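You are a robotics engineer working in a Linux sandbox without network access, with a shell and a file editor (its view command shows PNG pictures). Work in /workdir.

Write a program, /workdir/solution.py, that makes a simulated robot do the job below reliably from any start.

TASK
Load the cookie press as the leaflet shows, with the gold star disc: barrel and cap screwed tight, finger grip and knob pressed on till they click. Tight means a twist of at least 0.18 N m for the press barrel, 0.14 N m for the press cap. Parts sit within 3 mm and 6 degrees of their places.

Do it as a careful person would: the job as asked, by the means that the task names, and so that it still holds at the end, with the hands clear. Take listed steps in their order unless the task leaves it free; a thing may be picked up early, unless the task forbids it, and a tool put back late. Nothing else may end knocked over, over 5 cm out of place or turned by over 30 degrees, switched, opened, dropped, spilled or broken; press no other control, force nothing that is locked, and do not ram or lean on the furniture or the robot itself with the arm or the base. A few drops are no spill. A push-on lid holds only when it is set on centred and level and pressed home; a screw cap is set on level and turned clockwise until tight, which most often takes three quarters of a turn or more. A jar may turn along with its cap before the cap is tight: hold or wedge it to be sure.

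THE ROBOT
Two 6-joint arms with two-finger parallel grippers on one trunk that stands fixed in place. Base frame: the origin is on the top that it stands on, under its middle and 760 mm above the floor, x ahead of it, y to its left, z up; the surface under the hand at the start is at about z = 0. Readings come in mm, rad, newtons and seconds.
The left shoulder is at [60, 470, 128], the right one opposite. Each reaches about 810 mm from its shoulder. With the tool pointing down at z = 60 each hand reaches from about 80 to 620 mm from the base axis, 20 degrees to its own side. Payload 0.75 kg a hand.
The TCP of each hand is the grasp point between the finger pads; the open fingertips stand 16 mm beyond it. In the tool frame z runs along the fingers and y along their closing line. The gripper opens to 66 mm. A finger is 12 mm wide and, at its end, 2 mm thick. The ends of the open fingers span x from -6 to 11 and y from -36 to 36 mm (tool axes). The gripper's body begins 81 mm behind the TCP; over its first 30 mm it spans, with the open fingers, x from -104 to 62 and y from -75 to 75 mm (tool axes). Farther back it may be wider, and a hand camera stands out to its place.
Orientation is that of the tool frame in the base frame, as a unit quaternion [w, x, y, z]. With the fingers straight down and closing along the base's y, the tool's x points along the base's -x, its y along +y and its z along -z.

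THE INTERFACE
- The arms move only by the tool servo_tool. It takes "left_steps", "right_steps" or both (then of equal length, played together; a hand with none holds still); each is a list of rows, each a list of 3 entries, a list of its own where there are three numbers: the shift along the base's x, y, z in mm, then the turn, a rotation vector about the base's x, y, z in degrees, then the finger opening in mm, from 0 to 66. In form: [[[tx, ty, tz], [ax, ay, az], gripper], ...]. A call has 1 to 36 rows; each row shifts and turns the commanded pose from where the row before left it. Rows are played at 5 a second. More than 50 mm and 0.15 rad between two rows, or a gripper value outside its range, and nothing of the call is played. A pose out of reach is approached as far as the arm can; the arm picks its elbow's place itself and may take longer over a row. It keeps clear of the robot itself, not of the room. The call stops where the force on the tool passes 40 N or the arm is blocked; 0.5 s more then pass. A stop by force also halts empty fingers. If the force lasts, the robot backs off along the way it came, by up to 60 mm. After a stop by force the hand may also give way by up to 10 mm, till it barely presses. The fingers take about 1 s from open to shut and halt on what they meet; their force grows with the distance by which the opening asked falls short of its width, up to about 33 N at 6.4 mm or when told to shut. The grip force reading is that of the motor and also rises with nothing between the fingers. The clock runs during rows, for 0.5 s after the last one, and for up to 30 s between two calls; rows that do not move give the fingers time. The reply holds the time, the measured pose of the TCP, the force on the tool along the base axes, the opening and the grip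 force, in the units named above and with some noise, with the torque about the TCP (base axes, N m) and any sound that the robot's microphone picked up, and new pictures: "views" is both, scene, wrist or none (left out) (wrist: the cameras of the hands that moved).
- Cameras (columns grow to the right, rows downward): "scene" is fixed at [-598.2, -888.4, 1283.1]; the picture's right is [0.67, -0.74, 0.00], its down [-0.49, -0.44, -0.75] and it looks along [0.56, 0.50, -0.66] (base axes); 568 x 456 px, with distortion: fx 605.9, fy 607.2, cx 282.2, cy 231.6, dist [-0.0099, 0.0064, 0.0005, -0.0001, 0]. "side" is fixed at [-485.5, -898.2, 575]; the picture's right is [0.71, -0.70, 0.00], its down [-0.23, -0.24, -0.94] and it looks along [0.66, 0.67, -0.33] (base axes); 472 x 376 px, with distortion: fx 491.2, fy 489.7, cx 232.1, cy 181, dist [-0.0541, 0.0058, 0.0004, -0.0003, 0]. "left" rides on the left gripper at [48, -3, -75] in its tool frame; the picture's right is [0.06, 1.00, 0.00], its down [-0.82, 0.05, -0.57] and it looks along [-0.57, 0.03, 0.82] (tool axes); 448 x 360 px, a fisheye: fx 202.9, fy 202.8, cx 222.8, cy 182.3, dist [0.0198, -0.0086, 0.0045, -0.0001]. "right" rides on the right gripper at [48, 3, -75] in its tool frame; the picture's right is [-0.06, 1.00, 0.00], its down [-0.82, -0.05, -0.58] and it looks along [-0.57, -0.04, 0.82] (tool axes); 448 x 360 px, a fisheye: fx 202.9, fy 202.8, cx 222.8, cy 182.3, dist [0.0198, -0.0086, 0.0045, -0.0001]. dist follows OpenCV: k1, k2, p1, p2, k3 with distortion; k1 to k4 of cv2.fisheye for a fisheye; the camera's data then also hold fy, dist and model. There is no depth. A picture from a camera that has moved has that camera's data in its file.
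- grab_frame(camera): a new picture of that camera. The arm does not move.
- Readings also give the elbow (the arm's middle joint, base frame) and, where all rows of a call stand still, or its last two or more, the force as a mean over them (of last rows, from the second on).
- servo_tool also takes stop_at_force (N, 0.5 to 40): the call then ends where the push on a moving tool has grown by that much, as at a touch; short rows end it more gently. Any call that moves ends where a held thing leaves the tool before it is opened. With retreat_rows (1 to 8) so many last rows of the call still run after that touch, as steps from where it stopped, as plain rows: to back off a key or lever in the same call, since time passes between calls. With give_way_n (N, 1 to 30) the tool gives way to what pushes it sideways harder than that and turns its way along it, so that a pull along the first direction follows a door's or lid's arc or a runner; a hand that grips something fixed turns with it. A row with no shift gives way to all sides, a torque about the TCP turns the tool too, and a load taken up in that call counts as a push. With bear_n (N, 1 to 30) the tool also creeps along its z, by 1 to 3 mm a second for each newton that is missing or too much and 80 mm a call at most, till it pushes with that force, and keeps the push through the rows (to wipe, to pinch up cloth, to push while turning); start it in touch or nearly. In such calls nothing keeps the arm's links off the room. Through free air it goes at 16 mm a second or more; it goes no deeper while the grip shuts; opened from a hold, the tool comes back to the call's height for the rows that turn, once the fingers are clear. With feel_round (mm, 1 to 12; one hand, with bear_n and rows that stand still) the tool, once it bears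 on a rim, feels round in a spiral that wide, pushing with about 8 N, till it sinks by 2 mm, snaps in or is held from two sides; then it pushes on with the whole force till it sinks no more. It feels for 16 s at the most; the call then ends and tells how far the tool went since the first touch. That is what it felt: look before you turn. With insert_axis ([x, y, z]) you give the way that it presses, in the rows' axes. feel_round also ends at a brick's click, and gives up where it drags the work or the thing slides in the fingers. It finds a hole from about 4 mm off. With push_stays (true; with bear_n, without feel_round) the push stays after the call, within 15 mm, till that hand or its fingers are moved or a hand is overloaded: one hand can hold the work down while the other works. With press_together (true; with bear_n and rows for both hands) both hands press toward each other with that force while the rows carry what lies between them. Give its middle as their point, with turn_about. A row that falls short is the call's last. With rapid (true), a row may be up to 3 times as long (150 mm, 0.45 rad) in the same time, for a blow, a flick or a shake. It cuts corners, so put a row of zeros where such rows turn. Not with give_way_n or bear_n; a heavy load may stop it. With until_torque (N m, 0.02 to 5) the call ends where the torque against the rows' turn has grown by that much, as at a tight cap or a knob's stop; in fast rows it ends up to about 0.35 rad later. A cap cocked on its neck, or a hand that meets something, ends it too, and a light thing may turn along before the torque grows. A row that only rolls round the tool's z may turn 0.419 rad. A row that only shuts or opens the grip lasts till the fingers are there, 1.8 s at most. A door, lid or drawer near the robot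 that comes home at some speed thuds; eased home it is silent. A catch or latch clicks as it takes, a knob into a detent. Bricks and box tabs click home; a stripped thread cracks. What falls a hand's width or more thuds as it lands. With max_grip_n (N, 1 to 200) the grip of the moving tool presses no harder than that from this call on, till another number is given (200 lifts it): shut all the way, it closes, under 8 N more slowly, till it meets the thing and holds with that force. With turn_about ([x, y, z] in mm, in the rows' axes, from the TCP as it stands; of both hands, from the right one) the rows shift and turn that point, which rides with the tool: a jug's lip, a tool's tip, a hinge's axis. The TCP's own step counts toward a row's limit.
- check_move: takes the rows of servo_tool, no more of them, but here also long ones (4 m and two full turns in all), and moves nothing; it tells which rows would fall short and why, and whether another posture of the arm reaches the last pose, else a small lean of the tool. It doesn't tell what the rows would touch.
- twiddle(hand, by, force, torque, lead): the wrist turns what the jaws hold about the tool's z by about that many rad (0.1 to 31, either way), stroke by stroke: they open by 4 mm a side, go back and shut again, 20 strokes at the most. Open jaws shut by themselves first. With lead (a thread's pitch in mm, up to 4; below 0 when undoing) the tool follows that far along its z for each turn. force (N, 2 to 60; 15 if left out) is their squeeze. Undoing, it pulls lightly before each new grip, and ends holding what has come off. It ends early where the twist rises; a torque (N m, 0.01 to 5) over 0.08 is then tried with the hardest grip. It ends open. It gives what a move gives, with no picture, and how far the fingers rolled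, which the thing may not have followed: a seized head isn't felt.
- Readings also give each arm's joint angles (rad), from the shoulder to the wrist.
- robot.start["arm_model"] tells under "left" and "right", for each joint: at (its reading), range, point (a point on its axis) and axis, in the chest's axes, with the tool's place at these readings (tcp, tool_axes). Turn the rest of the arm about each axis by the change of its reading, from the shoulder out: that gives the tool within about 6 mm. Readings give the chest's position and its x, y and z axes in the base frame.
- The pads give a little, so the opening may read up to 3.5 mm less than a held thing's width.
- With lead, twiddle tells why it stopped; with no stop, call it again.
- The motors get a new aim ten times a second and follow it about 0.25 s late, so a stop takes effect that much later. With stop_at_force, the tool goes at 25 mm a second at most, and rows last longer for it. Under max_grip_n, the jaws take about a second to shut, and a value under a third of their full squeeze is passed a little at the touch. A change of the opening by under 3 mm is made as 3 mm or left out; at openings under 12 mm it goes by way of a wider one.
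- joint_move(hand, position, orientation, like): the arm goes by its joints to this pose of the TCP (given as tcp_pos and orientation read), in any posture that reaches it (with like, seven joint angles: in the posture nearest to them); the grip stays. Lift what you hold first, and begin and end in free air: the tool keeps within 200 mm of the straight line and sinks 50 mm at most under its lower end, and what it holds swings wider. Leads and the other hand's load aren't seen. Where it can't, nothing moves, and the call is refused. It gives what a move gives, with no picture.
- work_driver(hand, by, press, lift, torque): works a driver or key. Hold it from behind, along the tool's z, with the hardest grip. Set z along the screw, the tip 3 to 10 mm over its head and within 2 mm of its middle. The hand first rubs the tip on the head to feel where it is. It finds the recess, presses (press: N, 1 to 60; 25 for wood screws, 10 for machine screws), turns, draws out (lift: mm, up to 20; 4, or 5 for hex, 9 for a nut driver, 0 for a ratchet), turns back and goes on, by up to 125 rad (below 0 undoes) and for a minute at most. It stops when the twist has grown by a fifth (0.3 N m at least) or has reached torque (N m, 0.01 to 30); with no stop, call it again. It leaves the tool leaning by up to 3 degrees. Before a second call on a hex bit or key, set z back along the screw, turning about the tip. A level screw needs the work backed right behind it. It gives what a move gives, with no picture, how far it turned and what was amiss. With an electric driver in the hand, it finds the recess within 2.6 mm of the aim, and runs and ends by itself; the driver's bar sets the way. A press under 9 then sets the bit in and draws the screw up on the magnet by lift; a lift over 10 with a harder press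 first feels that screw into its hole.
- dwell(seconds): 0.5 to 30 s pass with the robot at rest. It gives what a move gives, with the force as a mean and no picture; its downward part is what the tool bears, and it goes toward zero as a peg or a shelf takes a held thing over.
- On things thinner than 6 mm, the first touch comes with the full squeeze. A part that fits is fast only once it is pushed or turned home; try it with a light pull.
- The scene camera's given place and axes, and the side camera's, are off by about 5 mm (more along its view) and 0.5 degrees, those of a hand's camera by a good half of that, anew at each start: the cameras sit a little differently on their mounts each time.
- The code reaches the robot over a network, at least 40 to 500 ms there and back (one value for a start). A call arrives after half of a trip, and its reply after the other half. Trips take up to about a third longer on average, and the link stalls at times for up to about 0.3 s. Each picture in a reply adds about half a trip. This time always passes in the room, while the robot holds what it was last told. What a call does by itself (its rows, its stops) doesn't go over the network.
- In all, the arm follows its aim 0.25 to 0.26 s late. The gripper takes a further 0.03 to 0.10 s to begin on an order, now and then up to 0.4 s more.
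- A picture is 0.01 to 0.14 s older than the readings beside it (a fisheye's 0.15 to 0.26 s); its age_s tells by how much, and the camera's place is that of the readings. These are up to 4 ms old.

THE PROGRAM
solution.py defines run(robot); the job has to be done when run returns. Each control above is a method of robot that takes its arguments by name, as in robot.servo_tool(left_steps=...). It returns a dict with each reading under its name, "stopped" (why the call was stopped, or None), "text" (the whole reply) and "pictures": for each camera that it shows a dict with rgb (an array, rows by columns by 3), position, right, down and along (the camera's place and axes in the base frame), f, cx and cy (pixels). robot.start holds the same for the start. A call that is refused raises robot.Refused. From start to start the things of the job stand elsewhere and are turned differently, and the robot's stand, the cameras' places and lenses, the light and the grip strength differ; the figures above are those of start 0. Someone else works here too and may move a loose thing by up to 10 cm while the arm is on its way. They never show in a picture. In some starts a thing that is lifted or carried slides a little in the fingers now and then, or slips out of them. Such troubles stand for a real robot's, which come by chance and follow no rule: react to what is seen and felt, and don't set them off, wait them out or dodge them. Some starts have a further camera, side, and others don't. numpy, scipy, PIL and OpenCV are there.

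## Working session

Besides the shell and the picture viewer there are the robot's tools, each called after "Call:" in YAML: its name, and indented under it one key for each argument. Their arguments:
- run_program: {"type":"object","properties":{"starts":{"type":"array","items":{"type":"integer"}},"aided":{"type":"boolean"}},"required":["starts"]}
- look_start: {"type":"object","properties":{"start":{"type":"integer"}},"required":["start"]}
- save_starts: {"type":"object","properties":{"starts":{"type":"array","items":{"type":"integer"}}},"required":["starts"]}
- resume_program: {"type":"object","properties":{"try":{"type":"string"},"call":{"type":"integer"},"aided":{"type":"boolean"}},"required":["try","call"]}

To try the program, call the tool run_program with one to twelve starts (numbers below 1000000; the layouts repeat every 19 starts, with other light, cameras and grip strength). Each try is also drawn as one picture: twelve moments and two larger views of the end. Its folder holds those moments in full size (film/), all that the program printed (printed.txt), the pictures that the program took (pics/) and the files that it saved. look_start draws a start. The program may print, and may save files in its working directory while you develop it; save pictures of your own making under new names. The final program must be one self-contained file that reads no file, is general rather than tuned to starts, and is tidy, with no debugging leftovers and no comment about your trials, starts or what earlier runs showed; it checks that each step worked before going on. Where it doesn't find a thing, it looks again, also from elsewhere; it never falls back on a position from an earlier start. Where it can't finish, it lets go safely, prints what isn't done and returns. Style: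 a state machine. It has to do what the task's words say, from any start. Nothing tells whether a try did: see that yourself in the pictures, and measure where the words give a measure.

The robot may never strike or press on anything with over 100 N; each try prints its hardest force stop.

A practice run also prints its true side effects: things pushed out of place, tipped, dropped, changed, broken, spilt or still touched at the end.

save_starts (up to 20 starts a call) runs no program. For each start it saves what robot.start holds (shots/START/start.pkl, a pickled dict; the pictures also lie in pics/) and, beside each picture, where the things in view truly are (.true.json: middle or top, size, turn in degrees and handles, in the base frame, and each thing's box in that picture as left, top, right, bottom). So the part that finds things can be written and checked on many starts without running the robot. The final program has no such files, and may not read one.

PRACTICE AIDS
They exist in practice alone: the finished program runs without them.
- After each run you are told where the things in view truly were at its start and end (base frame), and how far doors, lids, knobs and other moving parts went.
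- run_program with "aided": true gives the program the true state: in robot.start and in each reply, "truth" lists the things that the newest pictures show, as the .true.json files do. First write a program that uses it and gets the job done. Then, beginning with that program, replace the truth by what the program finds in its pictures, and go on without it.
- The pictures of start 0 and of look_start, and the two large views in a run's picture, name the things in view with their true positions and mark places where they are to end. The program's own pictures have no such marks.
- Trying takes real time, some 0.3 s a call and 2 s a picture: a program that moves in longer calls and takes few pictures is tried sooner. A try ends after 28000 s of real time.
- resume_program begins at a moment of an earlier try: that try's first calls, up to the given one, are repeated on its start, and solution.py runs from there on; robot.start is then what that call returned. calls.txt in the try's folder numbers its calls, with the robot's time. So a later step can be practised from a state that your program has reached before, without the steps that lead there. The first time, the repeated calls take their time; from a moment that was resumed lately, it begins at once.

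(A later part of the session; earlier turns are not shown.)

```bash
cd /workdir; cat src/h_job.py
```

```text
# ---------------------------------------------------------------- the job

class Job:
    """The state machine: each state's method does its work and returns the next state."""
    PATIENCE = 8                                     # setbacks in one step before the job is given up
    FIRST_VIEWS = [(210, 130, 320), (230, 60, 280), (180, 200, 320), (270, 130, 280)]
    # Hands' places over the board: along it to the left, across it toward the robot, height, and turn in degrees.
    VIEWS = {"left": [(60, 10, 300, 0), (-30, 0, 235, 0), (130, 0, 240, 0), (20, 30, 260, -30), (100, -30, 260, 20),
                      (-60, 20, 210, -20), (170, 20, 260, -20), (60, 10, 240, 0)],
             "right": [(-250, 0, 230, 60), (-200, 0, 230, 0), (-220, 30, 260, 30)]}
    PARKING = {"left": (150, 10, 300, -20), "right": (-350, -20, 240, 30)}

    def __init__(self, robot):
        self.link, belief = Link(robot), Belief()
        self.left, self.right = self.link.arms = [Arm(self.link, side, belief) for side in ("left", "right")]
        self.world = World(self.link.arms, belief)
        self.planner = Planner(self.world)
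        self.steps = leaflet(self.world)
        self.arm, self.grasp = self.left, None
        self.setbacks, self.bracing, self.fastened = 0, False, False

    @property
    def step(self):
        return self.steps[0]

    def run(self, state=State.BEGIN):
        while state is not State.END:
            try:
                state = getattr(self, state.name.lower())()
            except (Trouble, np.linalg.LinAlgError) as trouble:
                print(f"Setback: {trouble}.")
                self.setbacks += 1
                state = State.RECOVER if self.setbacks < self.PATIENCE + 4 else State.END
        for step in self.steps:
            print(f"Not done: the {step.part.name} isn't fitted.")

    # -- states

    def begin(self):
        """Bring the hands out of each other's way and find the board."""
        left = self.left
        self.rise(left, 370)
        self.right.glide(pose([240, -300, 230], tool_axes(0)))
        left.glide(pose([200, 250, 370], tool_axes(0)))
        for place in self.FIRST_VIEWS:
            left.glide(pose(place, tool_axes(0)))
            anchor(self.world, left.picture())
            if left.anchored:
                return State.SURVEY
        raise Trouble("the board isn't in sight")

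    def survey(self):
        """Look the board over until all that is needed has been found, and confirmed from another place."""
        needed = [self.world.foot] + [step.part for step in self.steps]
        missing, pictures = needed, []
        for picture in chain(self.views(self.left), self.views(self.right)):
            pictures = pictures[-3:] + [picture]
            if len(pictures) >= 3:
                missing = [part for part in take_stock(self.world, pictures) if part in needed]
            if not missing:
                break
        if missing:
            raise Trouble(f"the {missing[0].name} isn't in sight")
        if not self.right.anchored and not any(self.views(self.right)):
            raise Trouble("the right hand doesn't find the board")
        self.park(self.right)
        return State.PLAN

    def plan(self):
        """Choose how to take the next part: to fit it, or else to stand it up within reach first."""
        if not self.steps or self.setbacks >= self.PATIENCE:
            return State.FINISH
        step, planner = self.step, self.planner
        on_press = step.part in self.world.press
        if on_press and step.ending is State.DROP:
            return State.CHECK
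        grasp = cheapest(planner.fitting_grasps(self.left, step))
        if grasp.cost == np.inf and not on_press:
            self.setbacks += 1
            self.park(self.left)
            grasp = cheapest(planner.fetching_grasps(step))
        if grasp.cost == np.inf:
            raise Trouble(f"the {step.part.name} is out of reach")
        self.arm, self.grasp = grasp.arm, grasp
        return State.PICK

    def pick(self):
        arm, grasp, part = self.arm, self.grasp, self.step.part

        def over(height):
            return pinching(part.at(grasp.hold.height) + UP * height, grasp.picking)

        top = part.top - part.at(grasp.hold.height)[2]
        self.travel(arm, over(top + self.planner.HOVER))
        part.root.loosen(spread(3))
        self.expect([part])
        arm.glide(over(top + 13), 80)
        self.expect([part])
        self.sink(over, PINCH, 0.0, 7.0)
        self.look(arm)
        self.take(grasp.hold)
        self.look(arm)
        if self.has_passed(self.step.gates[0]):
            return State.FIT
        arm.glide(shifted(arm.pose, UP * 30), 80)
        self.watch_load()
        return State.STAND if grasp.fitting is None else State.CARRY

    def stand(self):
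        """Stand the held part on the board."""
        arm, grasp, part = self.arm, self.grasp, self.step.part

        def over(height):
            upright = pose(axes=grasp.standing) @ part.relative
            axes = righting(upright) @ grasp.standing if tilt(upright) < 25 * DEG else grasp.standing
            return pose(grasp.spot + UP * height - underside(part.shape, pose(axes=axes) @ part.relative), axes)

        self.travel(arm, over(30))
        self.sink(over, part.relative[:3, 3], 8, 7.0, 3.0)
        self.sink(over, part.relative[:3, 3], -6, 1.5, 3.0)
        arm.grip(66)
        arm.held = None
        part.put(pose(grasp.spot, righting(part.pose) @ part.pose[:3, :3]), spread(4, 0.1, 0.05, 5))
        return State.RECOVER

    def carry(self):
        """Lift the part clear of the others and bring it over the press."""
        first = self.step.gates[0]
        self.rise(self.arm, self.through(first, first.lead + 30)[2, 3])
        self.watch_load()
        if self.held_height() > self.step.hold.height + 12:
            raise Trouble(f"the {self.step.part.name} slid in the fingers")
        self.travel(self.arm, self.through(first, first.lead + 30))
        self.world.foot.loosen(spread(2))
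        self.expect(self.world.press)
        return State.FIT

    def fit(self):
        if self.step.part is self.world.knob:
            self.brace()
        for gate in self.step.gates:
            if not self.has_passed(gate):
                self.thread(gate)
        return self.step.ending

    def drop(self):
        self.let_go()
        self.fastened = self.step.ending is State.DROP
        return State.CHECK

    def screw(self):
        arm, gate = self.arm, self.step.gates[-1]
        self.sink(lambda height: self.through(gate, height), self.lead_point(gate), -20, 1.5)
        self.look(arm)
        for stroke in range(6):
            if stroke or tilt(arm.pose) < np.pi - 4 * DEG:
                self.take_again()
            self.fastened = self.turn_stroke()
            self.ease_off()
            if self.fastened:
                self.let_go()
                return State.CHECK
        raise Trouble(f"the {self.step.part.name} doesn't come tight")

    def press(self):
        """Push harder and harder until the part clicks. A bracing hand pulls up as hard."""
        arm, gate, rod_pinch = self.arm, self.step.gates[-1], self.planner.ROD_PINCH
        point = self.lead_point(gate)
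        self.sink(lambda height: self.through(gate, height), point, -14, 1.5)
        pushing, pulling, force = arm.pose, self.right.pose, 5
        while force < 32 and "snap" not in self.link.heard and arm.miss(pushing, point)[2] < 11:
            force += 3
            if self.bracing:
                self.right.lean_on([pulling] * 2, rod_pinch, -force)
            arm.lean_on([pushing] * 2, point, force)
        if self.bracing:
            for share in (0.5, 0):
                arm.lean_on([pushing] * 2, point, force * share)
                self.right.lean_on([pulling] * 2, rod_pinch, -force * share)
            self.free_rod()
            arm.glide(self.through(gate, self.step.seat - gate.height + 1), 40)
        else:
            self.ease_off()
        self.fastened = "snap" in self.link.heard
        self.let_go()
        return State.CHECK

    def check(self):
        """Make sure from close by that the part is in its place."""
        step, arm, part = self.step, self.left, self.step.part
        self.travel(arm, pinching(np.r_[part.place[:2], self.world.press_top + 25], self.grasp.fitting))
        self.world.foot.loosen(spread(2))
        if not any(self.look(arm).get(part, 0) >= World.AGREED for _ in range(2)):
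            part.lose()
            raise Trouble(f"the {part.name} isn't on the {step.onto.name}")
        if not self.fastened:
            raise Trouble(f"the {part.name} isn't fast")
        if part.relative[2, 3] - step.seat > (5 if step.ending is State.DROP else 3) or tilt(part.relative) > 6 * DEG:
            raise Trouble(f"the {part.name} isn't home")
        if step.ending is State.SCREW:
            self.seat(step.seat, spread(0.15, 0.2, 0.1))
        self.steps.pop(0)
        self.setbacks, self.fastened, self.link.heard = 0, False, ""
        return State.PLAN

    def recover(self):
        """Get the hands free and clear, so that the job can go on from a fresh look."""
        arm, part = self.arm, self.arm.held
        if self.bracing:
            self.free_rod()
        if part is not None:
            arm.grip(0)
            if self.has_passed(self.step.gates[-1]) or (arm.width < 3 and self.is_over_press()):
                return State.DROP
            if arm.width >= 3:
                self.watch_load()
                below = self.world.press_top if self.is_over_press() else BOARD_TOP
                self.rise(arm, arm.pose[2, 3] + below + 30 - underside(part.shape, part.pose)[2])
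                return State.STAND
            arm.held = None
            part.lose()
        arm.grip(66)
        self.rise(arm, max(200, arm.pose[2, 3] + 20))
        if arm is self.right:
            self.park(arm)
            self.arm = self.left
        if self.setbacks >= self.PATIENCE or not self.steps:
            return State.FINISH
        return State.SURVEY if self.left.anchored else State.BEGIN

    def finish(self):
        if self.left.anchored:
            self.park(self.left)
        return State.END

    # -- looking

    def look(self, arm):
        return self.world.absorb(arm.picture())

    def expect(self, parts):
        """Look, and make sure that these parts, which belong together, are still where they were seen."""
        agreement = self.look(self.arm)
        if max(agreement.get(part, 0) for part in parts) < World.AGREED:
            raise Trouble(f"the {parts[0].name} isn't where it was")

    def watch_load(self):
        """Make sure that the part is still in the fingers, and see how it sits there."""
        arm = self.arm
        if arm.width < 3:
            raise Trouble(f"the {arm.held.name} fell out of the fingers")
        arm.held.loosen(spread(0.15, 0.3, 0.25))
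        self.look(arm)

    def views(self, arm):
        """Look at the board from one place after another, and hand out the pictures."""
        for view in self.VIEWS[arm.side]:
            goal = self.over_board(*view)
            for _ in range(4):
                angles = arm.posture(goal)
                if angles is None or self.planner.room(arm, angles) > 30:
                    break
                goal = shifted(goal, UP * 20)
            if angles is None:
                continue
            self.travel(arm, goal)
            picture = arm.picture()
            if arm.anchored:
                self.world.absorb(picture)
            else:
                anchor(self.world, picture)
            if arm.anchored:
                yield picture
        self.park(arm)

    # -- moving

    def over_board(self, along, across, height, yaw):
        return self.world.board.pose @ pose([along, across, height], tool_axes((yaw - 90) * DEG))

    def park(self, arm):
        self.travel(arm, self.over_board(*self.PARKING[arm.side]))

    def travel(self, arm, goal):
        for stop in self.planner.route(arm, goal, np.inf if arm.held is None else 70):
            if abs(difference(stop, arm.pose) / np.repeat([6, 0.05], 3)).max() > 1:
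                arm.glide(stop)
                if arm.held is not None:
                    self.watch_load()

    @staticmethod
    def rise(arm, level):
        """Lift a hand straight up to a level, or as far toward it as it reaches."""
        for height in np.arange(level - arm.pose[2, 3], 5, -10):
            if arm.posture(shifted(arm.pose, UP * height)) is not None:
                arm.glide(shifted(arm.pose, UP * height))
                return

    def sink(self, over, point, end, stride, wander=1.0):
        """Feel the way down the line over(height), keeping to it. Returns whether something is in the way."""
        arm, level, stalled = self.arm, 3.0, 0.0
        for _ in range(150):
            miss = arm.miss(over(0), point)
            height = -miss[2]
            if height < end + 0.6:
                return False
            step = min(stride, height - end) * (1.0 if np.hypot(*miss[:2]) < wander else 0.2)
            arm.creep(over(height - step), point)
            sunk = height + arm.miss(over(0), point)[2]
            stalled = max(0.0, stalled + step - 2 * sunk)
            if arm.push > level + 3 or stalled > 12:
                return True
            if sunk > 0.7 * step:
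                level = max(level, (level + arm.push) / 2)
                arm.weigh()
        return True

    # -- taking and letting go

    def take(self, hold):
        arm, part = self.arm, self.step.part
        arm.grip(0, self.step.squeeze)
        if abs(arm.width - hold.width) > 4:
            raise Trouble(f"the fingers missed the {part.name}")
        relative = inverse(arm.pose) @ part.pose
        relative[1, 3] -= apply(relative, UP * hold.height)[1]
        part.put(arm.pose @ relative, spread(0.5, 0.2, 0.5, 3), arm)
        arm.held = part

    def seat(self, height, sigma):
        """Take it that the part sits at this height on the axis of what it goes onto."""
        part, onto = self.step.part, self.step.onto
        axes = turn(UP * heading((inverse(onto.pose) @ part.pose)[:3, 0]))
        part.put(onto.pose @ pose(UP * height, axes), sigma, onto)

    def release(self, opening):
        step = self.step
        left_to_go = apply(inverse(step.onto.pose), step.part.place)[2] - step.seat
        self.arm.grip(opening)
        self.arm.held = None
        self.seat(step.seat + np.clip(left_to_go, 0, 0 if step.ending is State.DROP else 9), spread(0.8, 2.5, 1.5, 3))

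    def let_go(self):
        arm, hold = self.arm, self.step.hold
        self.release(min(66, hold.width + 25))
        arm.glide(shifted(arm.pose, UP * max(self.world.press_top + 25 - apply(arm.pose, PINCH)[2], 10)), 60)
        arm.grip(66)

    def ease_off(self):
        """Stop pressing and lift a hair, so that the fingers drag nothing along when they open."""
        arm, goal = self.arm, shifted(self.arm.pose, UP * 2.5)
        arm.lean_on([arm.pose] * 2, PINCH, 1)
        for _ in range(6):
            if arm.miss(goal, PINCH)[2] > 1:
                arm.creep(shifted(arm.pose, UP * 1.5), PINCH)
        arm.weigh()

    # -- fitting

    def held_height(self):
        return apply(inverse(self.step.part.relative), PINCH)[2]

    def lead_point(self, gate):
        return apply(self.step.part.relative, UP * gate.lead)

    def height_over(self, gate):
        return self.step.part.at(gate.lead)[2] - gate.thing.at(gate.height)[2]

    def is_over_press(self):
        return np.linalg.norm((self.step.part.place - self.world.foot.place)[:2]) < 8

    def has_passed(self, gate):
        return self.is_over_press() and self.height_over(gate) < -1.5

    def through(self, gate, above):
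        """The tool's pose that has the held part upright and so high over the gate."""
        axes = righting(pose(axes=self.grasp.fitting) @ self.step.part.relative) @ self.grasp.fitting
        return pinching(gate.thing.at(gate.height) + UP * above, axes, self.lead_point(gate))

    def thread(self, gate):
        """Lower the held part through a gate; where it lands on the rim, lift it and aim a little aside."""
        arm = self.arm

        def over(height):
            return shifted(self.through(gate, height), aside)

        for attempt in range(12):
            spiral = np.sqrt(attempt) * turn(UP * 2.4 * attempt)[0]
            aside = turn(UP * heading(arm.pose[:3, 0])) @ (spiral * [0.55, 0.3, 0])    # the camera errs most in depth
            if self.height_over(gate) > 22:
                arm.glide(over(16), 60)
            self.watch_load()
            point = self.lead_point(gate)
            end = -gate.depth if gate.depth < np.inf else 2.2 - ((FINGERTIP - point) @ over(0)[2, :3]).min()
            self.sink(over, point, max(end, 0.0) + 4, 3.0, 1.5)
            self.look(arm)
            point = self.lead_point(gate)
            if not self.sink(over, point, max(end, -4.0), 1.3, 0.6):
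                self.sink(over, point, end, 4.0, 1.5)
                return
            arm.glide(over(max(end, 0.0) + 12), 40)
            self.world.foot.loosen(spread(1.5))
            arm.held.loosen(spread(0, lean=1))
        raise Trouble(f"the {arm.held.name} doesn't go onto the {gate.thing.name}")

    def turn_stroke(self):
        """Turn the held part clockwise as far as the wrist goes. Returns whether it came tight.

        The foot stands loose, so the hand presses it on the board, the harder the more it has to twist.
        """
        arm, start, needed = self.arm, self.arm.pose, self.step.torque
        point = apply(arm.held.relative, UP * self.held_height())
        centre, turned, force, felt = apply(start, point), 0.0, 10.0, [0.0] * 8
        tight = False
        while arm.angles[5] > -2.6 and not tight:
            rows = int(np.clip((arm.angles[5] + 2.7) / 0.12, 1, 5 if force == 10 else 1))
            angles = turned + 0.12 * np.arange(1, rows + 1)
            level = shifted(start, UP * (apply(arm.pose, point) - centre)[2])
            arm.lean_on([turned_about(centre, -UP * angle) @ level for angle in angles], point, force)
            turned, felt = angles[-1], felt[1:] + [arm.twist]
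            tight = min(felt[-2:]) > needed + 0.12 or (min(felt) > needed and np.mean(felt) > needed + 0.07)
            force = force + np.clip(27 - arm.push, -4, 4) if arm.twist > 0.13 else force - 4
            force = np.clip(force, 10, 30)
        return tight

    def take_again(self):
        """Open the fingers, wind the wrist back round the part and take hold again, straight from above."""
        step, arm, part = self.step, self.arm, self.step.part
        self.release(66)
        self.world.foot.loosen(spread(2))
        self.look(arm)
        place, yaw = part.at(step.hold.height), heading(-arm.pose[:3, 0])
        arm.glide(pinching(place, tool_axes(yaw)), 60)
        turns = [tool_axes(yaw + angle) for angle in np.linspace(0, 2.7 - arm.angles[5], 45)[1:]]
        path = [arm.angles]
        for axes in turns:
            path.append(arm.reach(pinching(place, axes), path[-1]))
        arm.follow(path[1:])
        self.look(arm)
        place = part.at(step.firm_hold.height)
        self.sink(lambda height: pinching(place + UP * height, turns[-1]), PINCH, 0.0, 7.0, 2.0)
        arm.creep(pinching(place, turns[-1]), PINCH)
        self.take(step.firm_hold)

    def brace(self):
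        """Hold the rod with the other hand, so that the push on the knob doesn't crush the dough."""
        left, right, planner, plunger = self.left, self.right, self.planner, self.world.plunger
        pressing = left.reach(self.through(self.step.gates[0], -12), left.angles)
        axes = planner.bracing_axes(right, left.spheres(pressing, left.width))

        def before(distance):
            back = -unit(axes[:, 2] * [1, 1, 0]) * distance
            return pinching(plunger.at(planner.ROD_HOLD.height) + back, axes, planner.ROD_PINCH)

        right.grip(40)
        self.bracing = True
        self.travel(right, before(80))
        for distance in (30, 0):
            self.look(right)
            right.glide(before(distance), 60)
        self.look(right)
        for _ in range(3):
            right.creep(before(0), planner.ROD_PINCH)
        right.grip(0, 200)
        if abs(right.width - planner.ROD_HOLD.width) > 4:
            raise Trouble("the right hand missed the rod")
        plunger.put(plunger.pose, spread(1, 1, 0.5), right)
        right.glide(shifted(right.pose, UP * 6), 30)
        self.look(left)

    def free_rod(self):
        right, world = self.right, self.world
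        right.grip(40)
        world.plunger.put(world.barrel.pose @ pose(UP * DOUGH.height), spread(0.8, 1, 1), world.barrel)
        if np.linalg.norm(right.pose[:2, 3] - world.plunger.place[:2]) < 60:
            right.glide(shifted(right.pose, -unit(right.pose[:3, 2] * [1, 1, 0]) * 80), 80)
        self.bracing = False
        self.park(right)
        right.grip(66)


def run(robot):
    Job(robot).run()
```

```bash
cd /workdir; cat src/a_geometry.py src/b_shapes.py src/c_picture.py
```

```text
"""Load the cookie press: star disc, barrel, dough, plunger, cap, finger grip, knob.

The hand cameras do all the measuring. Outlines of the board, the parts and the fingers are matched
to the pictures, and one Kalman filter turns the matches into the places of the parts and the errors
of the two arms. A state machine (Job) then fetches, fits and checks one part after the other.
Lengths are in mm, angles in rad, poses are 4 x 4 matrices in the base frame.
"""
from collections import namedtuple
from enum import Enum
from heapq import heappop, heappush
from itertools import chain, product

import cv2
import numpy as np
from scipy.spatial.transform import Rotation

UP = np.array([0.0, 0.0, 1.0])
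DEG = np.pi / 180
BOARD_TOP = 12.0


class Trouble(Exception):
    """A step did not work out."""


# ---------------------------------------------------------------- geometry

def unit(v):
    return v / np.maximum(np.linalg.norm(v, axis=-1, keepdims=True), 1e-12)


def turn(vector):
    return cv2.Rodrigues(np.asarray(vector, float))[0]


def turn_of(matrix):
    return Rotation.from_matrix(matrix).as_rotvec()


def pose(position=(0, 0, 0), axes=np.eye(3)):
    result = np.eye(4)
    result[:3, :3], result[:3, 3] = axes, position
    return result


def inverse(frame):
    return pose(-frame[:3, 3] @ frame[:3, :3], frame[:3, :3].T)


def apply(frame, points):
    return np.asarray(points, float) @ frame[:3, :3].T + frame[:3, 3]


def shifted(frame, by):
    return pose(by) @ frame


def turned_about(point, vector):
    return pose(point, turn(vector)) @ pose(-np.asarray(point))


def offset(six):
    """The pose given by a shift and a rotation vector."""
    return pose(six[:3], turn(six[3:]))


def difference(goal, frame):
    """Shift and rotation vector that lead from frame to goal."""
    return np.r_[goal[:3, 3] - frame[:3, 3], turn_of(goal[:3, :3] @ frame[:3, :3].T)]


def twists(point, axes=np.eye(3)):
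    """Motions of space, taken at the origin, for shifts along and turns about axes through point."""
    return np.block([[axes, np.cross(point, axes.T).T], [np.zeros((3, 3)), axes]])


def tilt(frame):
    return np.arccos(np.clip(frame[2, 2], -1, 1))


def righting(frame):
    """The least turn that sets a frame's z upright."""
    return turn(unit(np.cross(frame[:3, 2], UP)) * tilt(frame))


def heading(vector):
    return np.arctan2(vector[1], vector[0])


def wrapped(angle, period=2 * np.pi):
    return (angle + period / 2) % period - period / 2


def tool_axes(yaw, lean=0.0):
    """Fingers down, camera facing along yaw, fingertips swung forward by lean."""
    return turn(UP * yaw) @ turn([0, -lean, 0]) @ np.diag([-1.0, 1.0, -1.0])


def squared_up(matrix):
    left, _, right = np.linalg.svd(matrix)
    return left @ right


class Belief:
    """One Gaussian estimate over all unknowns, handed out in blocks."""

    def __init__(self):
        self.mean = np.zeros(0)
        self.cov = np.zeros((0, 0))

    def add(self, sigma):
        block = slice(len(self.mean), len(self.mean) + len(sigma))
        self.mean = np.pad(self.mean, (0, len(sigma)))
        self.cov = np.pad(self.cov, (0, len(sigma)))
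        self.fade(block, 0.0, sigma)
        return block

    def fade(self, block, kept, sigma):
        """Forget a block in part; sigma is its spread once it is wholly forgotten."""
        self.mean[block] *= kept
        self.cov[block] *= kept
        self.cov[:, block] *= kept
        self.cov[block, block] += (1 - kept ** 2) * np.diag(np.square(sigma))


# ---------------------------------------------------------------- shapes
# An outline has one row for each point: position, tangent, outward normal, and how clearly it shows.
# A hull has one row for each cylinder that bounds the shape: radius, bottom and top.

def arc(centre, radius, start, end, count):
    angles = np.linspace(start, end, count)
    return np.c_[np.cos(angles), np.sin(angles)] * radius + centre


def rings(*circles):
    return np.vstack([np.c_[arc((0, 0), radius, 0, 330 * DEG, 12), np.full(12, height)] for radius, height in circles])


def point_symmetric(*arcs):
    return np.vstack(arcs + tuple(-a for a in arcs))


def placed(where, outline):
    axes = where[:3, :3].T
    return np.c_[apply(where, outline[:, :3]), outline[:, 3:6] @ axes, outline[:, 6:9] @ axes, outline[:, 9]]


class Lathe:
    """A turned part, from its (radius, height) profile taken counter-clockwise.

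    creases are corners that show even where both their faces are seen; faint ones often don't show.
    """
    CELLS = 4

    def __init__(self, profile, creases=(), faint=()):
        self.profile = np.array(profile, float)
        self.creases, self.faint = creases, faint
        self.radius, self.height = self.profile.max(0)
        self.corners = rings(*(corner for corner in profile if corner[0]))
        self.hull = np.array([(max(a[0], b[0]), a[1], b[1]) for a, b in zip(profile, profile[1:]) if b[1] > a[1]])
        grid = np.zeros((int(self.height * self.CELLS) + 3, int(self.radius * self.CELLS) + 3), np.uint8)
        cv2.fillPoly(grid, [np.round(self.profile * self.CELLS * 8).astype(np.int32)], 1, shift=3)
        self.solid = cv2.erode(grid, np.ones((3, 3), np.uint8)) > 0

    def contains(self, points):
        column = (np.hypot(points[..., 0], points[..., 1]) * self.CELLS + 0.5).astype(int)
        row = (points[..., 2] * self.CELLS + 0.5).astype(int)
        rows, columns = self.solid.shape
        return self.solid[np.clip(row, 0, rows - 1), np.minimum(column, columns - 1)] & (row >= 0)

    def outline(self, eye, step):
        runs = np.roll(self.profile, -1, 0) - self.profile
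        normals = unit(runs[:, ::-1] * [1, -1])
        distance, bearing = np.hypot(eye[0], eye[1]), heading(eye)
        rows = [np.zeros((0, 10))]

        def sweep(angles, place, tangent, normal, faint):
            out = np.c_[np.cos(angles), np.sin(angles), 0 * angles]
            lifted = [out * v[..., :1] + UP * v[..., 1:] for v in (place, tangent, normal)]
            if not tangent.any():
                lifted[1] = np.cross(UP, out)
            rows.append(np.c_[np.hstack(lifted), np.where(faint, 0.2, 1 + 0 * angles)])

        for i, corner in enumerate(self.profile):
            before, after = normals[i - 1], normals[i]
            if corner[0] > 0 and before[0] * after[1] > before[1] * after[0]:
                count = max(16, int(2 * np.pi * corner[0] / step))
                angles = (np.arange(count) + 0.5) * 2 * np.pi / count
                to_eye = np.c_[distance * np.cos(angles), eye[2] + 0 * angles] - corner
                faces = (to_eye @ before > 0) * 1 + (to_eye @ after > 0)
                seen = (faces == 1) | ((faces == 2) & (i in self.creases))
                sweep(bearing + angles[seen], corner, np.zeros(2), unit(before + after),
                      (i in self.faint) | (faces[seen] == 2))
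            if after[0] > 1e-6:
                cosine = (corner[0] - after[1] * (eye[2] - corner[1]) / after[0]) / distance
                count = max(1, int(np.linalg.norm(runs[i]) / step))
                places = corner + runs[i] * (np.arange(count)[:, None] + 0.5) / count
                for side in (-1, 1) if abs(cosine) < 1 else ():
                    sweep(np.full(count, bearing + side * np.arccos(cosine)), places, unit(runs[i]), after,
                          i in self.faint)
        return np.vstack(rows)


class Prism:
    """A flat part, from its plan taken counter-clockwise."""
    CELLS = 2

    def __init__(self, plan, height, top_only=False):
        self.plan, self.height, self.top_only = np.array(plan, float), height, top_only
        self.radius = np.linalg.norm(self.plan, axis=1).max()
        grid = np.zeros((int(2 * (self.radius + 2) * self.CELLS),) * 2, np.uint8)
        cv2.fillPoly(grid, [np.round((self.plan + self.radius + 2) * self.CELLS * 8).astype(np.int32)], 1, shift=3)
        self.solid = cv2.erode(grid, np.ones((3, 3), np.uint8)) > 0

    def contains(self, points):
        cell = np.clip(((points[..., :2] + self.radius + 2) * self.CELLS + 0.5).astype(int), 0, len(self.solid) - 1)
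        return self.solid[cell[..., 1], cell[..., 0]] & (abs(points[..., 2] - self.height / 2) < self.height / 2 - 0.2)

    def outline(self, eye, step):
        rows = []
        for corner, run in zip(self.plan, np.roll(self.plan, -1, 0) - self.plan):
            count = max(1, int(np.linalg.norm(run) / step))
            places = corner + run * (np.arange(count)[:, None] + 0.5) / count
            normal = unit(run[::-1] * [1, -1])
            top = self.top_only or ((eye[:2] - corner) @ normal > 0) != (eye[2] > self.height)
            rest = np.r_[self.height * top, unit(run), 0, normal * 0.7, 0.7 if top else -0.7, 1]
            rows.append(np.c_[places, np.tile(rest, (count, 1))])
        return np.vstack(rows)


class Winged(Lathe):
    """A ring with two wings, the ends of a bar that lies flush with its top."""

    def __init__(self, bore, hub, height, bar):
        super().__init__([(bore, 0), (hub, 0), (hub, height), (bore, height)])
        self.hub, self.bar, self.lift = hub, bar, UP * (height - bar.height)
        self.radius, self.hull = bar.radius, np.array([(bar.radius, 0, height)])
        self.corners = np.vstack([self.corners, np.c_[bar.plan, np.full(len(bar.plan), height)]])

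    def beyond_hub(self, points):
        return np.hypot(points[..., 0], points[..., 1]) > self.hub - 0.5

    def contains(self, points):
        return super().contains(points) | (self.bar.contains(points - self.lift) & self.beyond_hub(points))

    def outline(self, eye, step):
        ring, wings = super().outline(eye, step), placed(pose(self.lift), self.bar.outline(eye - self.lift, step))
        joined = self.bar.contains(ring[:, :3] - self.lift - UP)
        return np.vstack([ring[~(joined & self.beyond_hub(ring))], wings[self.beyond_hub(wings)]])


BOARD_HALF = np.array([249.75, 129.5])
BOARD = Prism(point_symmetric(arc(BOARD_HALF - 14, 14, 0, 90 * DEG, 5),
                              arc((BOARD_HALF - 14) * [-1, 1], 14, 90 * DEG, np.pi, 5)), BOARD_TOP, top_only=True)
FOOT = Lathe([(31.5, 0), (33.8, 0), (29.5, 12.6), (29.3, 26.8), (26.3, 26.8), (26.3, 13.4), (21.7, 13.4), (21.7, 11.6),
              (26, 11.6)], creases=(3, 4), faint=(6, 7))
DISC = Lathe([(0, 0), (24.6, 0), (24.6, 1.8), (0, 1.8)])
DOUGH = Lathe([(0, 0), (18.2, 0), (21, 4), (21, 74), (18.2, 78), (0, 78)])
PLUNGER = Lathe([(0, 0), (21.8, 0), (22.4, 3.3), (22.4, 8.1), (5, 8.1), (5, 107.7), (0, 107.7)], creases=(5,))
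BARREL = Lathe([(23.8, 0), (25.3, 0), (25.3, 115), (23.8, 115)], creases=(3,), faint=(0, 1))
CAP = Lathe([(0, 0), (29.1, 0), (29.1, 12.8), (26.8, 15.5), (11, 15.5), (11, 27.1), (10.2, 28), (6, 28), (6, 15),
             (0, 15)], creases=(7,))
GRIP = Winged(11.8, 16.3, 10.6, Prism(point_symmetric(arc((38.4, 0), 9.75, -90 * DEG, 90 * DEG, 7)), 4.5))
KNOB = Lathe([(0, 0), (10.3, 0), (10.6, 11.6), (17.2, 17), (17.8, 18.6), (17.8, 26.8), (16.8, 28.2), (9.9, 31.3),
              (0, 32)])

# One finger as the hand's camera sees it, in the tool frame, with y counted from its pad.
FINGER = np.array([(20, 90, -75), (27, 32, -52), (16.88, 23.21, -30), (8.45, 0.29, 16.55), (-1.39, 0.03, 15.76),
                   (-25.46, 6.65, -50), (-32, 8, -80), (-32, 90, -90)])
PINCH = np.array([3.0, 0.0, 12.0])                # where the pads meet a part, near the fingertips
FINGERTIP = np.array([(8.45, 0, 16.6), (-1.4, 0, 16.0)])
FINGER_EDGES = ((2, 0.35, 0.95, 14), (3, 0.2, 0.8, 4), (4, 0.05, 0.85, 20))
FINGER_SPHERES = 10                               # so many of the hand's spheres, the first ones, are the fingers


def on_finger(points, side, width):
    return (points + [0, width / 2, 0]) * [1, side, 1]


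def finger_outline(side, width):
    corners, rows = on_finger(FINGER, side, width), []
    for i, start, end, count in FINGER_EDGES:
        run = corners[i + 1] - corners[i]
        places = corners[i] + run * np.linspace(start, end, count)[:, None]
        rows.append(np.c_[places, np.tile(np.r_[unit(run), 0, 0, 0, 1], (count, 1))])
    return np.vstack(rows)


def hand_spheres(width):
    """Spheres (centre and radius, in the tool frame) that stand for the hand."""
    finger = np.array([(3.5, 0, 11, 5.5), (2.5, 3, 2, 8), (1, 7, -12, 12), (-1, 13, -30, 18), (-2, 20, -56, 26)])
    fingers = [np.c_[on_finger(finger[:, :3], side, width), finger[:, 3]] for side in (-1, 1)]
    rail = [(x, y, -104, 25) for x in (-15, 15) for y in (-52, -26, 0, 26, 52)]
    mounts = [(x, y, z, 22) for x, z in ((-84, -108), (-58, -102), (-60, -135), (42, -92), (42, -120)) for y in (-10, 10)]
    return np.vstack(fingers + [rail, mounts, [(0, 0, -145, 45), (0, 0, -195, 45)]])


# ---------------------------------------------------------------- pictures

class Picture:
    """A fisheye picture; its colour is split into lightness, redness and yellowness on a log scale."""
    IMAGE_CIRCLE = 218
    GAMMA = 2.0
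    CHANNELS = np.float32([(0.25, 0.5, 0.25), (1, -1, 0), (-1.5, 2.5, -1)]).T / GAMMA

    def __init__(self, data, arm):
        self.arm = arm
        self.focal = np.array([data["f"], data["fy"]])
        self.centre = np.array([data["cx"], data["cy"]])
        self.dist = np.r_[np.asarray(data["dist"], float)[::-1], 1]
        self.light = cv2.GaussianBlur((np.asarray(data["rgb"], np.float32) + 15) ** self.GAMMA, (0, 0), 0.6)
        self.colour = np.log(self.light) @ self.CHANNELS
        rows, columns = np.indices(self.light.shape[:2])
        self.usable = np.hypot(columns - self.centre[0], rows - self.centre[1]) < self.IMAGE_CIRCLE
        self.usable[:3] = self.usable[-3:] = self.usable[:, :3] = self.usable[:, -3:] = False
        self.camera = self.clear = None
        self.locate()

    def locate(self):
        """Take the camera's pose from the arm's present estimate, and mask the fingers."""
        self.camera = self.arm.camera
        mask = np.zeros(self.usable.shape, np.uint8)
        for side in (-1, 1):
            corners = apply(self.arm.pose, on_finger(FINGER, side, self.arm.width))
            border = np.linspace(corners, np.roll(corners, -1, 0), 8, axis=1).reshape(-1, 3)
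            cv2.fillPoly(mask, [np.round(self.project(border)).astype(np.int32)], 1)
        self.clear = self.usable & (cv2.dilate(mask, np.ones((7, 7), np.uint8)) == 0)

    def project(self, points):
        points = apply(inverse(self.camera), points)
        across = np.hypot(points[..., 0], points[..., 1]) + 1e-9
        angle = np.arctan2(across, points[..., 2])
        spread = angle * np.polyval(self.dist, np.minimum(angle, 1.4) ** 2)
        return points[..., :2] * (spread / across)[..., None] * self.focal + self.centre

    def trace(self, outline):
        """The pixels of an outline and its normals there."""
        pixels = self.project(outline[:, :3])
        return pixels, unit(self.project(outline[:, :3] + 0.1 * outline[:, 3:6]) - pixels)[:, ::-1] * [1, -1]

    def rays(self, pixels):
        flat = (pixels - self.centre) / self.focal
        angle = spread = np.linalg.norm(flat, axis=-1, keepdims=True) + 1e-12
        for _ in range(5):
            angle = spread / np.polyval(self.dist, angle ** 2)
        return np.concatenate([flat * np.sin(angle) / spread, np.cos(angle)], -1) @ self.camera[:3, :3].T

    @staticmethod
    def sample(pixels, image):
        grid = pixels.reshape(-1, pixels.shape[-2], 2).astype(np.float32)
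        values = cv2.remap(image, grid, None, cv2.INTER_LINEAR, borderMode=cv2.BORDER_REPLICATE)
        return values.reshape(pixels.shape[:-1] + image.shape[2:])

    def shows(self, pixels):
        cell = np.clip(np.round(pixels).astype(int), 0, np.array(self.clear.shape[::-1]) - 1)
        return self.clear[cell[..., 1], cell[..., 0]]

    def edge_strength(self, pixels, normals, reach, weights):
        """How strong an edge is at each half pixel along the normals, to the reach on either side."""
        steps = np.arange(-2 * reach - 2, 2 * reach + 3) / 2
        line = pixels[:, None] + normals[:, None] * steps[:, None]
        along = normals[:, None, ::-1] * [1, -1]
        profile = sum(self.sample(line + along * side, self.light) for side in (-1.2, 0, 1.2))
        change = (profile[:, 4:] - profile[:, :-4]) / np.exp(np.log(profile).mean(1, keepdims=True))
        return np.linalg.norm(change @ self.CHANNELS * weights, axis=-1)

    def find_edges(self, pixels, normals, slide, reach, weights):
        """Slide an outline onto the picture's edges, then snap each point to the best edge within reach.

        Returns how far each point went along its normal, and the strength of its edge.
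        """
        span = int(1.5 * slide + reach) + 2
        strength = self.edge_strength(pixels, normals, span, weights)
        points = np.arange(len(pixels))
        steps = np.arange(-int(slide), int(slide) + 1)
        slides = np.stack(np.meshgrid(steps, steps), -1).reshape(-1, 2)
        support = np.tanh(strength / 0.2)[points, np.round(2 * (slides @ normals.T + span)).astype(int)].mean(1)
        best = slides[np.argmax(support * (1 - 0.2 * np.square(slides).sum(1) / max(slide, 1) ** 2))]
        away = np.arange(1, strength.shape[1] - 1) / 2 - span - (normals @ best)[:, None]
        inner = strength[:, 1:-1]
        peaks = (inner >= strength[:, :-2]) & (inner > strength[:, 2:]) & (abs(away) <= reach) & (inner > 0.04)
        merit = peaks * inner * np.exp(-0.5 * (away / (0.8 * reach)) ** 2)
        peak = merit.argmax(1) + 1
        before, at, after = (strength[points, peak + i] for i in (-1, 0, 1))
        moved = peak / 2 - span + 0.25 * (before - after) / np.minimum(before - 2 * at + after, -1e-9)
        found = merit.max(1) > 0
        return np.where(found, moved, 0), np.where(found, at, 0)
```

```bash
cd /workdir; cat src/d_arm.py
```

```text
# ---------------------------------------------------------------- arms

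class Arm:
    """One arm: its kinematics with the errors that the pictures reveal, and its soft, sticky joints."""
    JOINTS = [0, 1, 3, 4, 5, 6]
    STIFFNESS = np.array([70.0, 240.0, 280.0, 65.0, 70.0, 10.0])           # N m / rad
    SLACK = np.array([2.2, 9.5, 4.5, 2.2, 2.2, 2.0]) / 1000                 # half of each joint's dead band
    FINEST_STEP = np.array([0.5, 1.5, 1.5, 1.0, 1.0, 4.0]) / 1000
    TURN_COST = np.array([0, 12, 8, 0, 0, 0])
    DRIFT = np.r_[[0.5] * 3, [0.1 * DEG] * 3]                               # what the error model leaves out

    def __init__(self, link, side, belief):
        self.link, self.side, self.belief = link, side, belief
        start = link.reading
        model, chest = start["arm_model"][side], np.asarray(start["chest position"], float)
        self.rest = np.array(model["at"])[self.JOINTS]
        self.limits = np.array(model["range"])[self.JOINTS]
        self.points = np.array(model["point"])[self.JOINTS] + chest
        self.axes = unit(np.array(model["axis"])[self.JOINTS])
        self.tool = pose(model["tcp"] + chest, squared_up(np.array(model["tool_axes"]).T))
        self.shoulder = self.points[1]
        camera = start["pictures"][side]
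        camera_axes = squared_up(np.array([camera["right"], camera["down"], camera["along"]]).T)
        self.mount = inverse(self.read_pose()) @ pose(camera["position"], camera_axes)
        self.joint_error = belief.add([2.3 * DEG] * 6)
        self.sag = belief.add([0.001, 0.002, 0.003, 0.004, 0.007, 0.001])
        self.base_error = belief.add([4, 4, 4, 0.4 * DEG, 0.4 * DEG, 0])
        self.drift = belief.add(self.DRIFT)
        self.mount_error = belief.add([3.0] * 3 + [0.35 * DEG] * 3)
        self.angles = self.read_angles()
        self.aim = self.solve(pose(self.reading("tcp_pos"), tool_axes(0)), self.angles, self.chain)
        self.way, self.droop = np.zeros(6), self.aim - self.angles
        self.opening = 66.0
        self.held, self.anchored = None, False

    # -- readings

    def reading(self, name):
        return self.link.reading[f"{self.side}_{name}"]

    @property
    def width(self):
        return self.reading("gripper_width")

    @property
    def push(self):
        """The upward force on the tool, the joints' friction included."""
        return self.reading("ft_force")[2]

    @property
    def twist(self):
        """The torque against a clockwise turn of the tool."""
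        return self.reading("wrist_torque")[2]

    def picture(self):
        return Picture(self.link.robot.grab_frame(camera=self.side)["pictures"][self.side], self)

    def read_pose(self):
        return pose(self.reading("tcp_pos"), Rotation.from_quat(np.roll(self.reading("orientation"), -1)).as_matrix())

    def read_angles(self):
        """The joint readings, sharpened by the steadier reading of the tool."""
        angles = np.array(self.reading("joint angles"))[self.JOINTS]
        trust = np.r_[[1 / 0.1] * 3, [1 / 0.0007] * 3]
        rows = np.vstack([self.jacobian(angles) * trust[:, None], np.eye(6) / 0.0008])
        misfit = np.r_[difference(self.read_pose(), self.chain(angles)[0]) * trust, np.zeros(6)]
        return angles + np.linalg.lstsq(rows, misfit, rcond=None)[0]

    def update(self):
        angles = self.read_angles()
        gone = abs(angles - self.angles) @ [1, 1, 1, 0.5, 0.5, 0.2]
        self.belief.fade(self.drift, np.exp(-gone / 0.8), self.DRIFT)
        self.angles = angles

    # -- kinematics

    def chain(self, angles):
        """Pose of the tool, and place and axis of each joint, as the robot itself reckons them."""
        frame, points, axes = np.eye(4), [], []
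        for point, axis, angle in zip(self.points, self.axes, angles - self.rest):
            points.append(apply(frame, point))
            axes.append(frame[:3, :3] @ axis)
            frame = frame @ turned_about(point, axis * angle)
        return frame @ self.tool, np.array(points), np.array(axes)

    def jacobian(self, angles):
        tool, points, axes = self.chain(angles)
        return np.vstack([np.cross(axes, tool[:3, 3] - points).T, axes.T])

    def weight_torques(self, angles):
        tool, points, axes = self.chain(angles)
        masses = [(points[1:3].mean(0), 1), (points[[2, 4]].mean(0), 2), (apply(tool, [-10, 0, -130]), 5)]
        return sum(np.sum(np.cross(place - points, -0.0078 * UP) * axes, 1) * (np.arange(6) <= last)
                   for place, last in masses)

    def true_chain(self, angles):
        mean = self.belief.mean
        tool, points, axes = self.chain(angles + mean[self.joint_error] + mean[self.sag] * self.weight_torques(angles))
        base = pose(self.shoulder) @ offset(mean[self.base_error]) @ pose(-self.shoulder)
        return base @ tool @ offset(mean[self.drift]), apply(base, points), axes @ base[:3, :3].T

    @property
    def pose(self):
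        return self.true_chain(self.angles)[0]

    def sensitivity(self):
        """How the tool moves with each unknown of the belief."""
        tool, points, axes = self.true_chain(self.angles)
        result = np.zeros((6, len(self.belief.mean)))
        result[:, self.joint_error] = np.vstack([np.cross(points, axes).T, axes.T])
        result[:, self.sag] = result[:, self.joint_error] * self.weight_torques(self.angles)
        result[:, self.base_error] = twists(self.shoulder)
        result[:, self.drift] = twists(tool[:3, 3], tool[:3, :3])
        return result

    @property
    def camera(self):
        return self.pose @ self.mount @ offset(self.belief.mean[self.mount_error])

    def camera_sensitivity(self):
        camera, result = self.camera, self.sensitivity()
        result[:, self.mount_error] = twists(camera[:3, 3], camera[:3, :3])
        return result

    def solve(self, goal, angles, model=None):
        """Joint readings that bring the tool to the goal, or None."""
        for _ in range(25):
            tool, points, axes = (model or self.true_chain)(angles)
            error = difference(goal, tool)
            if abs(error[:3]).max() < 0.02 and abs(error[3:]).max() < 1e-4:
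                return angles
            step = np.linalg.solve(np.vstack([np.cross(axes, tool[:3, 3] - points).T, axes.T]), error)
            angles = angles + step / max(1, abs(step).max() / 0.5)
        return None

    def reach(self, goal, angles):
        """Joint readings near the given ones that bring the tool to the goal."""
        angles = self.solve(goal, angles)
        if angles is None:
            raise Trouble(f"the {self.side} hand can't reach its goal")
        return angles

    def posture(self, goal):
        """A comfortable posture for the goal, off the joints' ends and the wrist's singularity, or None."""
        wrist = apply(goal, [0, 0, -200]) - self.shoulder
        if np.linalg.norm(wrist) > 615:
            return None
        swing = wrapped(heading(wrist) - heading(self.points[4] - self.shoulder)) * np.sign(self.axes[0, 2])
        seed = np.array([self.rest[0] + swing, 0.1, 1.5, 0.0, 1.2, 0.0])
        tool, _, axes = self.chain(seed)
        seed[5] = difference(goal, tool)[3:] @ axes[5]
        angles = self.solve(goal, seed)
        if angles is None:
            return None
        angles[5] = wrapped(angles[5])
        inside = np.all(angles > self.limits[:, 0] + 0.12) and np.all(angles < self.limits[:, 1] - 0.12)
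        return angles if inside and angles[2] > 0.4 and angles[4] > 0.25 and abs(angles[3]) < 2.1 else None

    def spheres(self, angles, width):
        """Spheres that stand for the hand and the forearm."""
        tool, points, _ = self.true_chain(angles)
        hand = hand_spheres(width)
        forearm = np.linspace(points[4], points[2], 8)[1:]
        return np.vstack([np.c_[apply(tool, hand[:, :3]), hand[:, 3]], np.c_[forearm, np.full(len(forearm), 38)]])

    # -- motion

    def play(self, aims, rests=1, **options):
        """Run the joints' aim through the given values."""
        rows = []
        for aim in aims:
            step = difference(self.chain(aim)[0], self.chain(self.aim)[0])
            pieces = int(max(np.linalg.norm(step[:3]) / 48, np.linalg.norm(step[3:]) / 0.145)) + 1
            rows += [[(step[:3] / pieces).tolist(), (step[3:] / pieces / DEG).tolist(), self.opening]] * pieces
            self.aim = aim
        rows += [[[0, 0, 0], [0, 0, 0], self.opening]] * rests
        for first in range(0, len(rows), 36):
            stopped = self.link.servo(**{f"{self.side}_steps": rows[first:first + 36]}, **options)
            if stopped:
                self.aim, self.way = self.angles + self.droop, np.zeros(6)
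                raise Trouble(f"the {self.side} arm {stopped}")

    def follow(self, path):
        """Take the joints through a path of readings, crossing a joint's dead band where it turns round."""
        reached, aims = self.angles, []
        for angles in path:
            self.way = np.where(abs(angles - reached) > self.FINEST_STEP, np.sign(angles - reached), self.way)
            reached = np.where(self.way * (angles - reached) > 0, angles, reached)
            aims.append(reached + self.droop + self.way * self.SLACK)
        self.play(aims)

    def line(self, start, end, shares):
        """Joint readings along a straight line of the TCP, the tool turning as the joints have it."""
        first, last = (self.true_chain(angles)[0][:3, 3] for angles in (start, end))
        for share in shares:
            between = start + share * (end - start)
            exact = self.solve(pose(first + share * (last - first), self.true_chain(between)[0][:3, :3]), between)
            yield between if exact is None else exact

    def glide(self, goal, speed=150.0):
        """Go straight to the goal, easing in and out."""
        way = difference(goal, self.pose)
        end = self.solve(goal, self.angles) if np.linalg.norm(way[3:]) < 0.5 else self.posture(goal)
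        if end is None:
            raise Trouble(f"the {self.side} hand can't reach its goal")
        count = int(1.5 * max(5 * np.linalg.norm(way[:3]) / speed, abs(end - self.angles).max() / 0.13)) + 2
        self.follow(list(self.line(self.angles, end, (1 - np.cos(np.pi * np.arange(1, count + 1) / count)) / 2)))
        self.weigh()

    def weigh(self):
        """Note how far the joints hang behind their aim in free air."""
        self.droop = self.aim - self.way * self.SLACK - self.angles

    def creep(self, goal, point):
        """A small step toward the goal that is exact sideways at a point of the tool.

        The shoulder and the elbow have wide dead bands, so they turn round only where that pays.
        """
        tool, points, axes = self.true_chain(self.angles)
        weight = 1 / np.array([0.15, 0.15, 0.4, 0.4 * DEG, 0.4 * DEG, 1.0 * DEG])
        rows = np.vstack([np.cross(axes, apply(tool, point) - points).T, axes.T]) * weight[:, None]
        error = difference(goal @ pose(point), tool @ pose(point)) * [0.8, 0.8, 1, 1, 1, 1]
        rows, wanted = np.vstack([rows, np.eye(6) / 0.02]), np.r_[error * weight, np.zeros(6)]
        steps = [np.linalg.lstsq(rows * [1, shoulder, elbow, 1, 1, 1], wanted, rcond=None)[0].round(6)
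                 for shoulder in (0, 1) for elbow in (0, 1)]
        step = min(steps, key=lambda step: np.sum((rows @ step - wanted) ** 2) + (step * self.way < 0) @ self.TURN_COST)
        way = np.where(step == 0, self.way, np.sign(step))
        aim = self.aim + step + (way - self.way) * self.SLACK * [0.5, 1, 1, 0.5, 0.5, 0.5]
        self.way = way
        self.play([aim])

    def lean_on(self, goals, point, force):
        """Go through the goals while a point of the tool pushes straight down with so many newtons."""
        aims, reached = [], self.angles
        for goal in goals:
            angles = self.reach(goal, reached)
            tool, points, axes = self.true_chain(angles)
            bend = np.cross(axes, apply(tool, point) - points) @ (-UP * force / 1000) / self.STIFFNESS
            wanted = angles + bend - (aims[-1] if aims else self.aim) + self.droop + self.way * self.SLACK
            self.way = np.where(abs(wanted) > self.FINEST_STEP, np.sign(wanted), self.way)
            aims.append(angles + bend + self.droop + self.way * self.SLACK)
            reached = angles
        self.play(aims)

    def miss(self, goal, point):
        return apply(goal, point) - apply(self.pose, point)

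    def grip(self, opening, force=None):
        self.opening = float(opening)
        self.play([], rests=3, **({} if force is None else {"max_grip_n": force}))


class Link:
    """The robot's controls; keeps the newest readings and the sounds heard."""

    def __init__(self, robot):
        self.robot, self.reading, self.arms, self.heard = robot, robot.start, [], ""

    def servo(self, **arguments):
        try:
            self.reading = self.robot.servo_tool(**arguments)
        except self.robot.Refused as refusal:
            raise Trouble(f"a move was refused: {refusal}") from refusal
        self.heard += " " + str(self.reading.get("heard", ""))
        for arm in self.arms:
            arm.update()
        return self.reading["stopped"]
```

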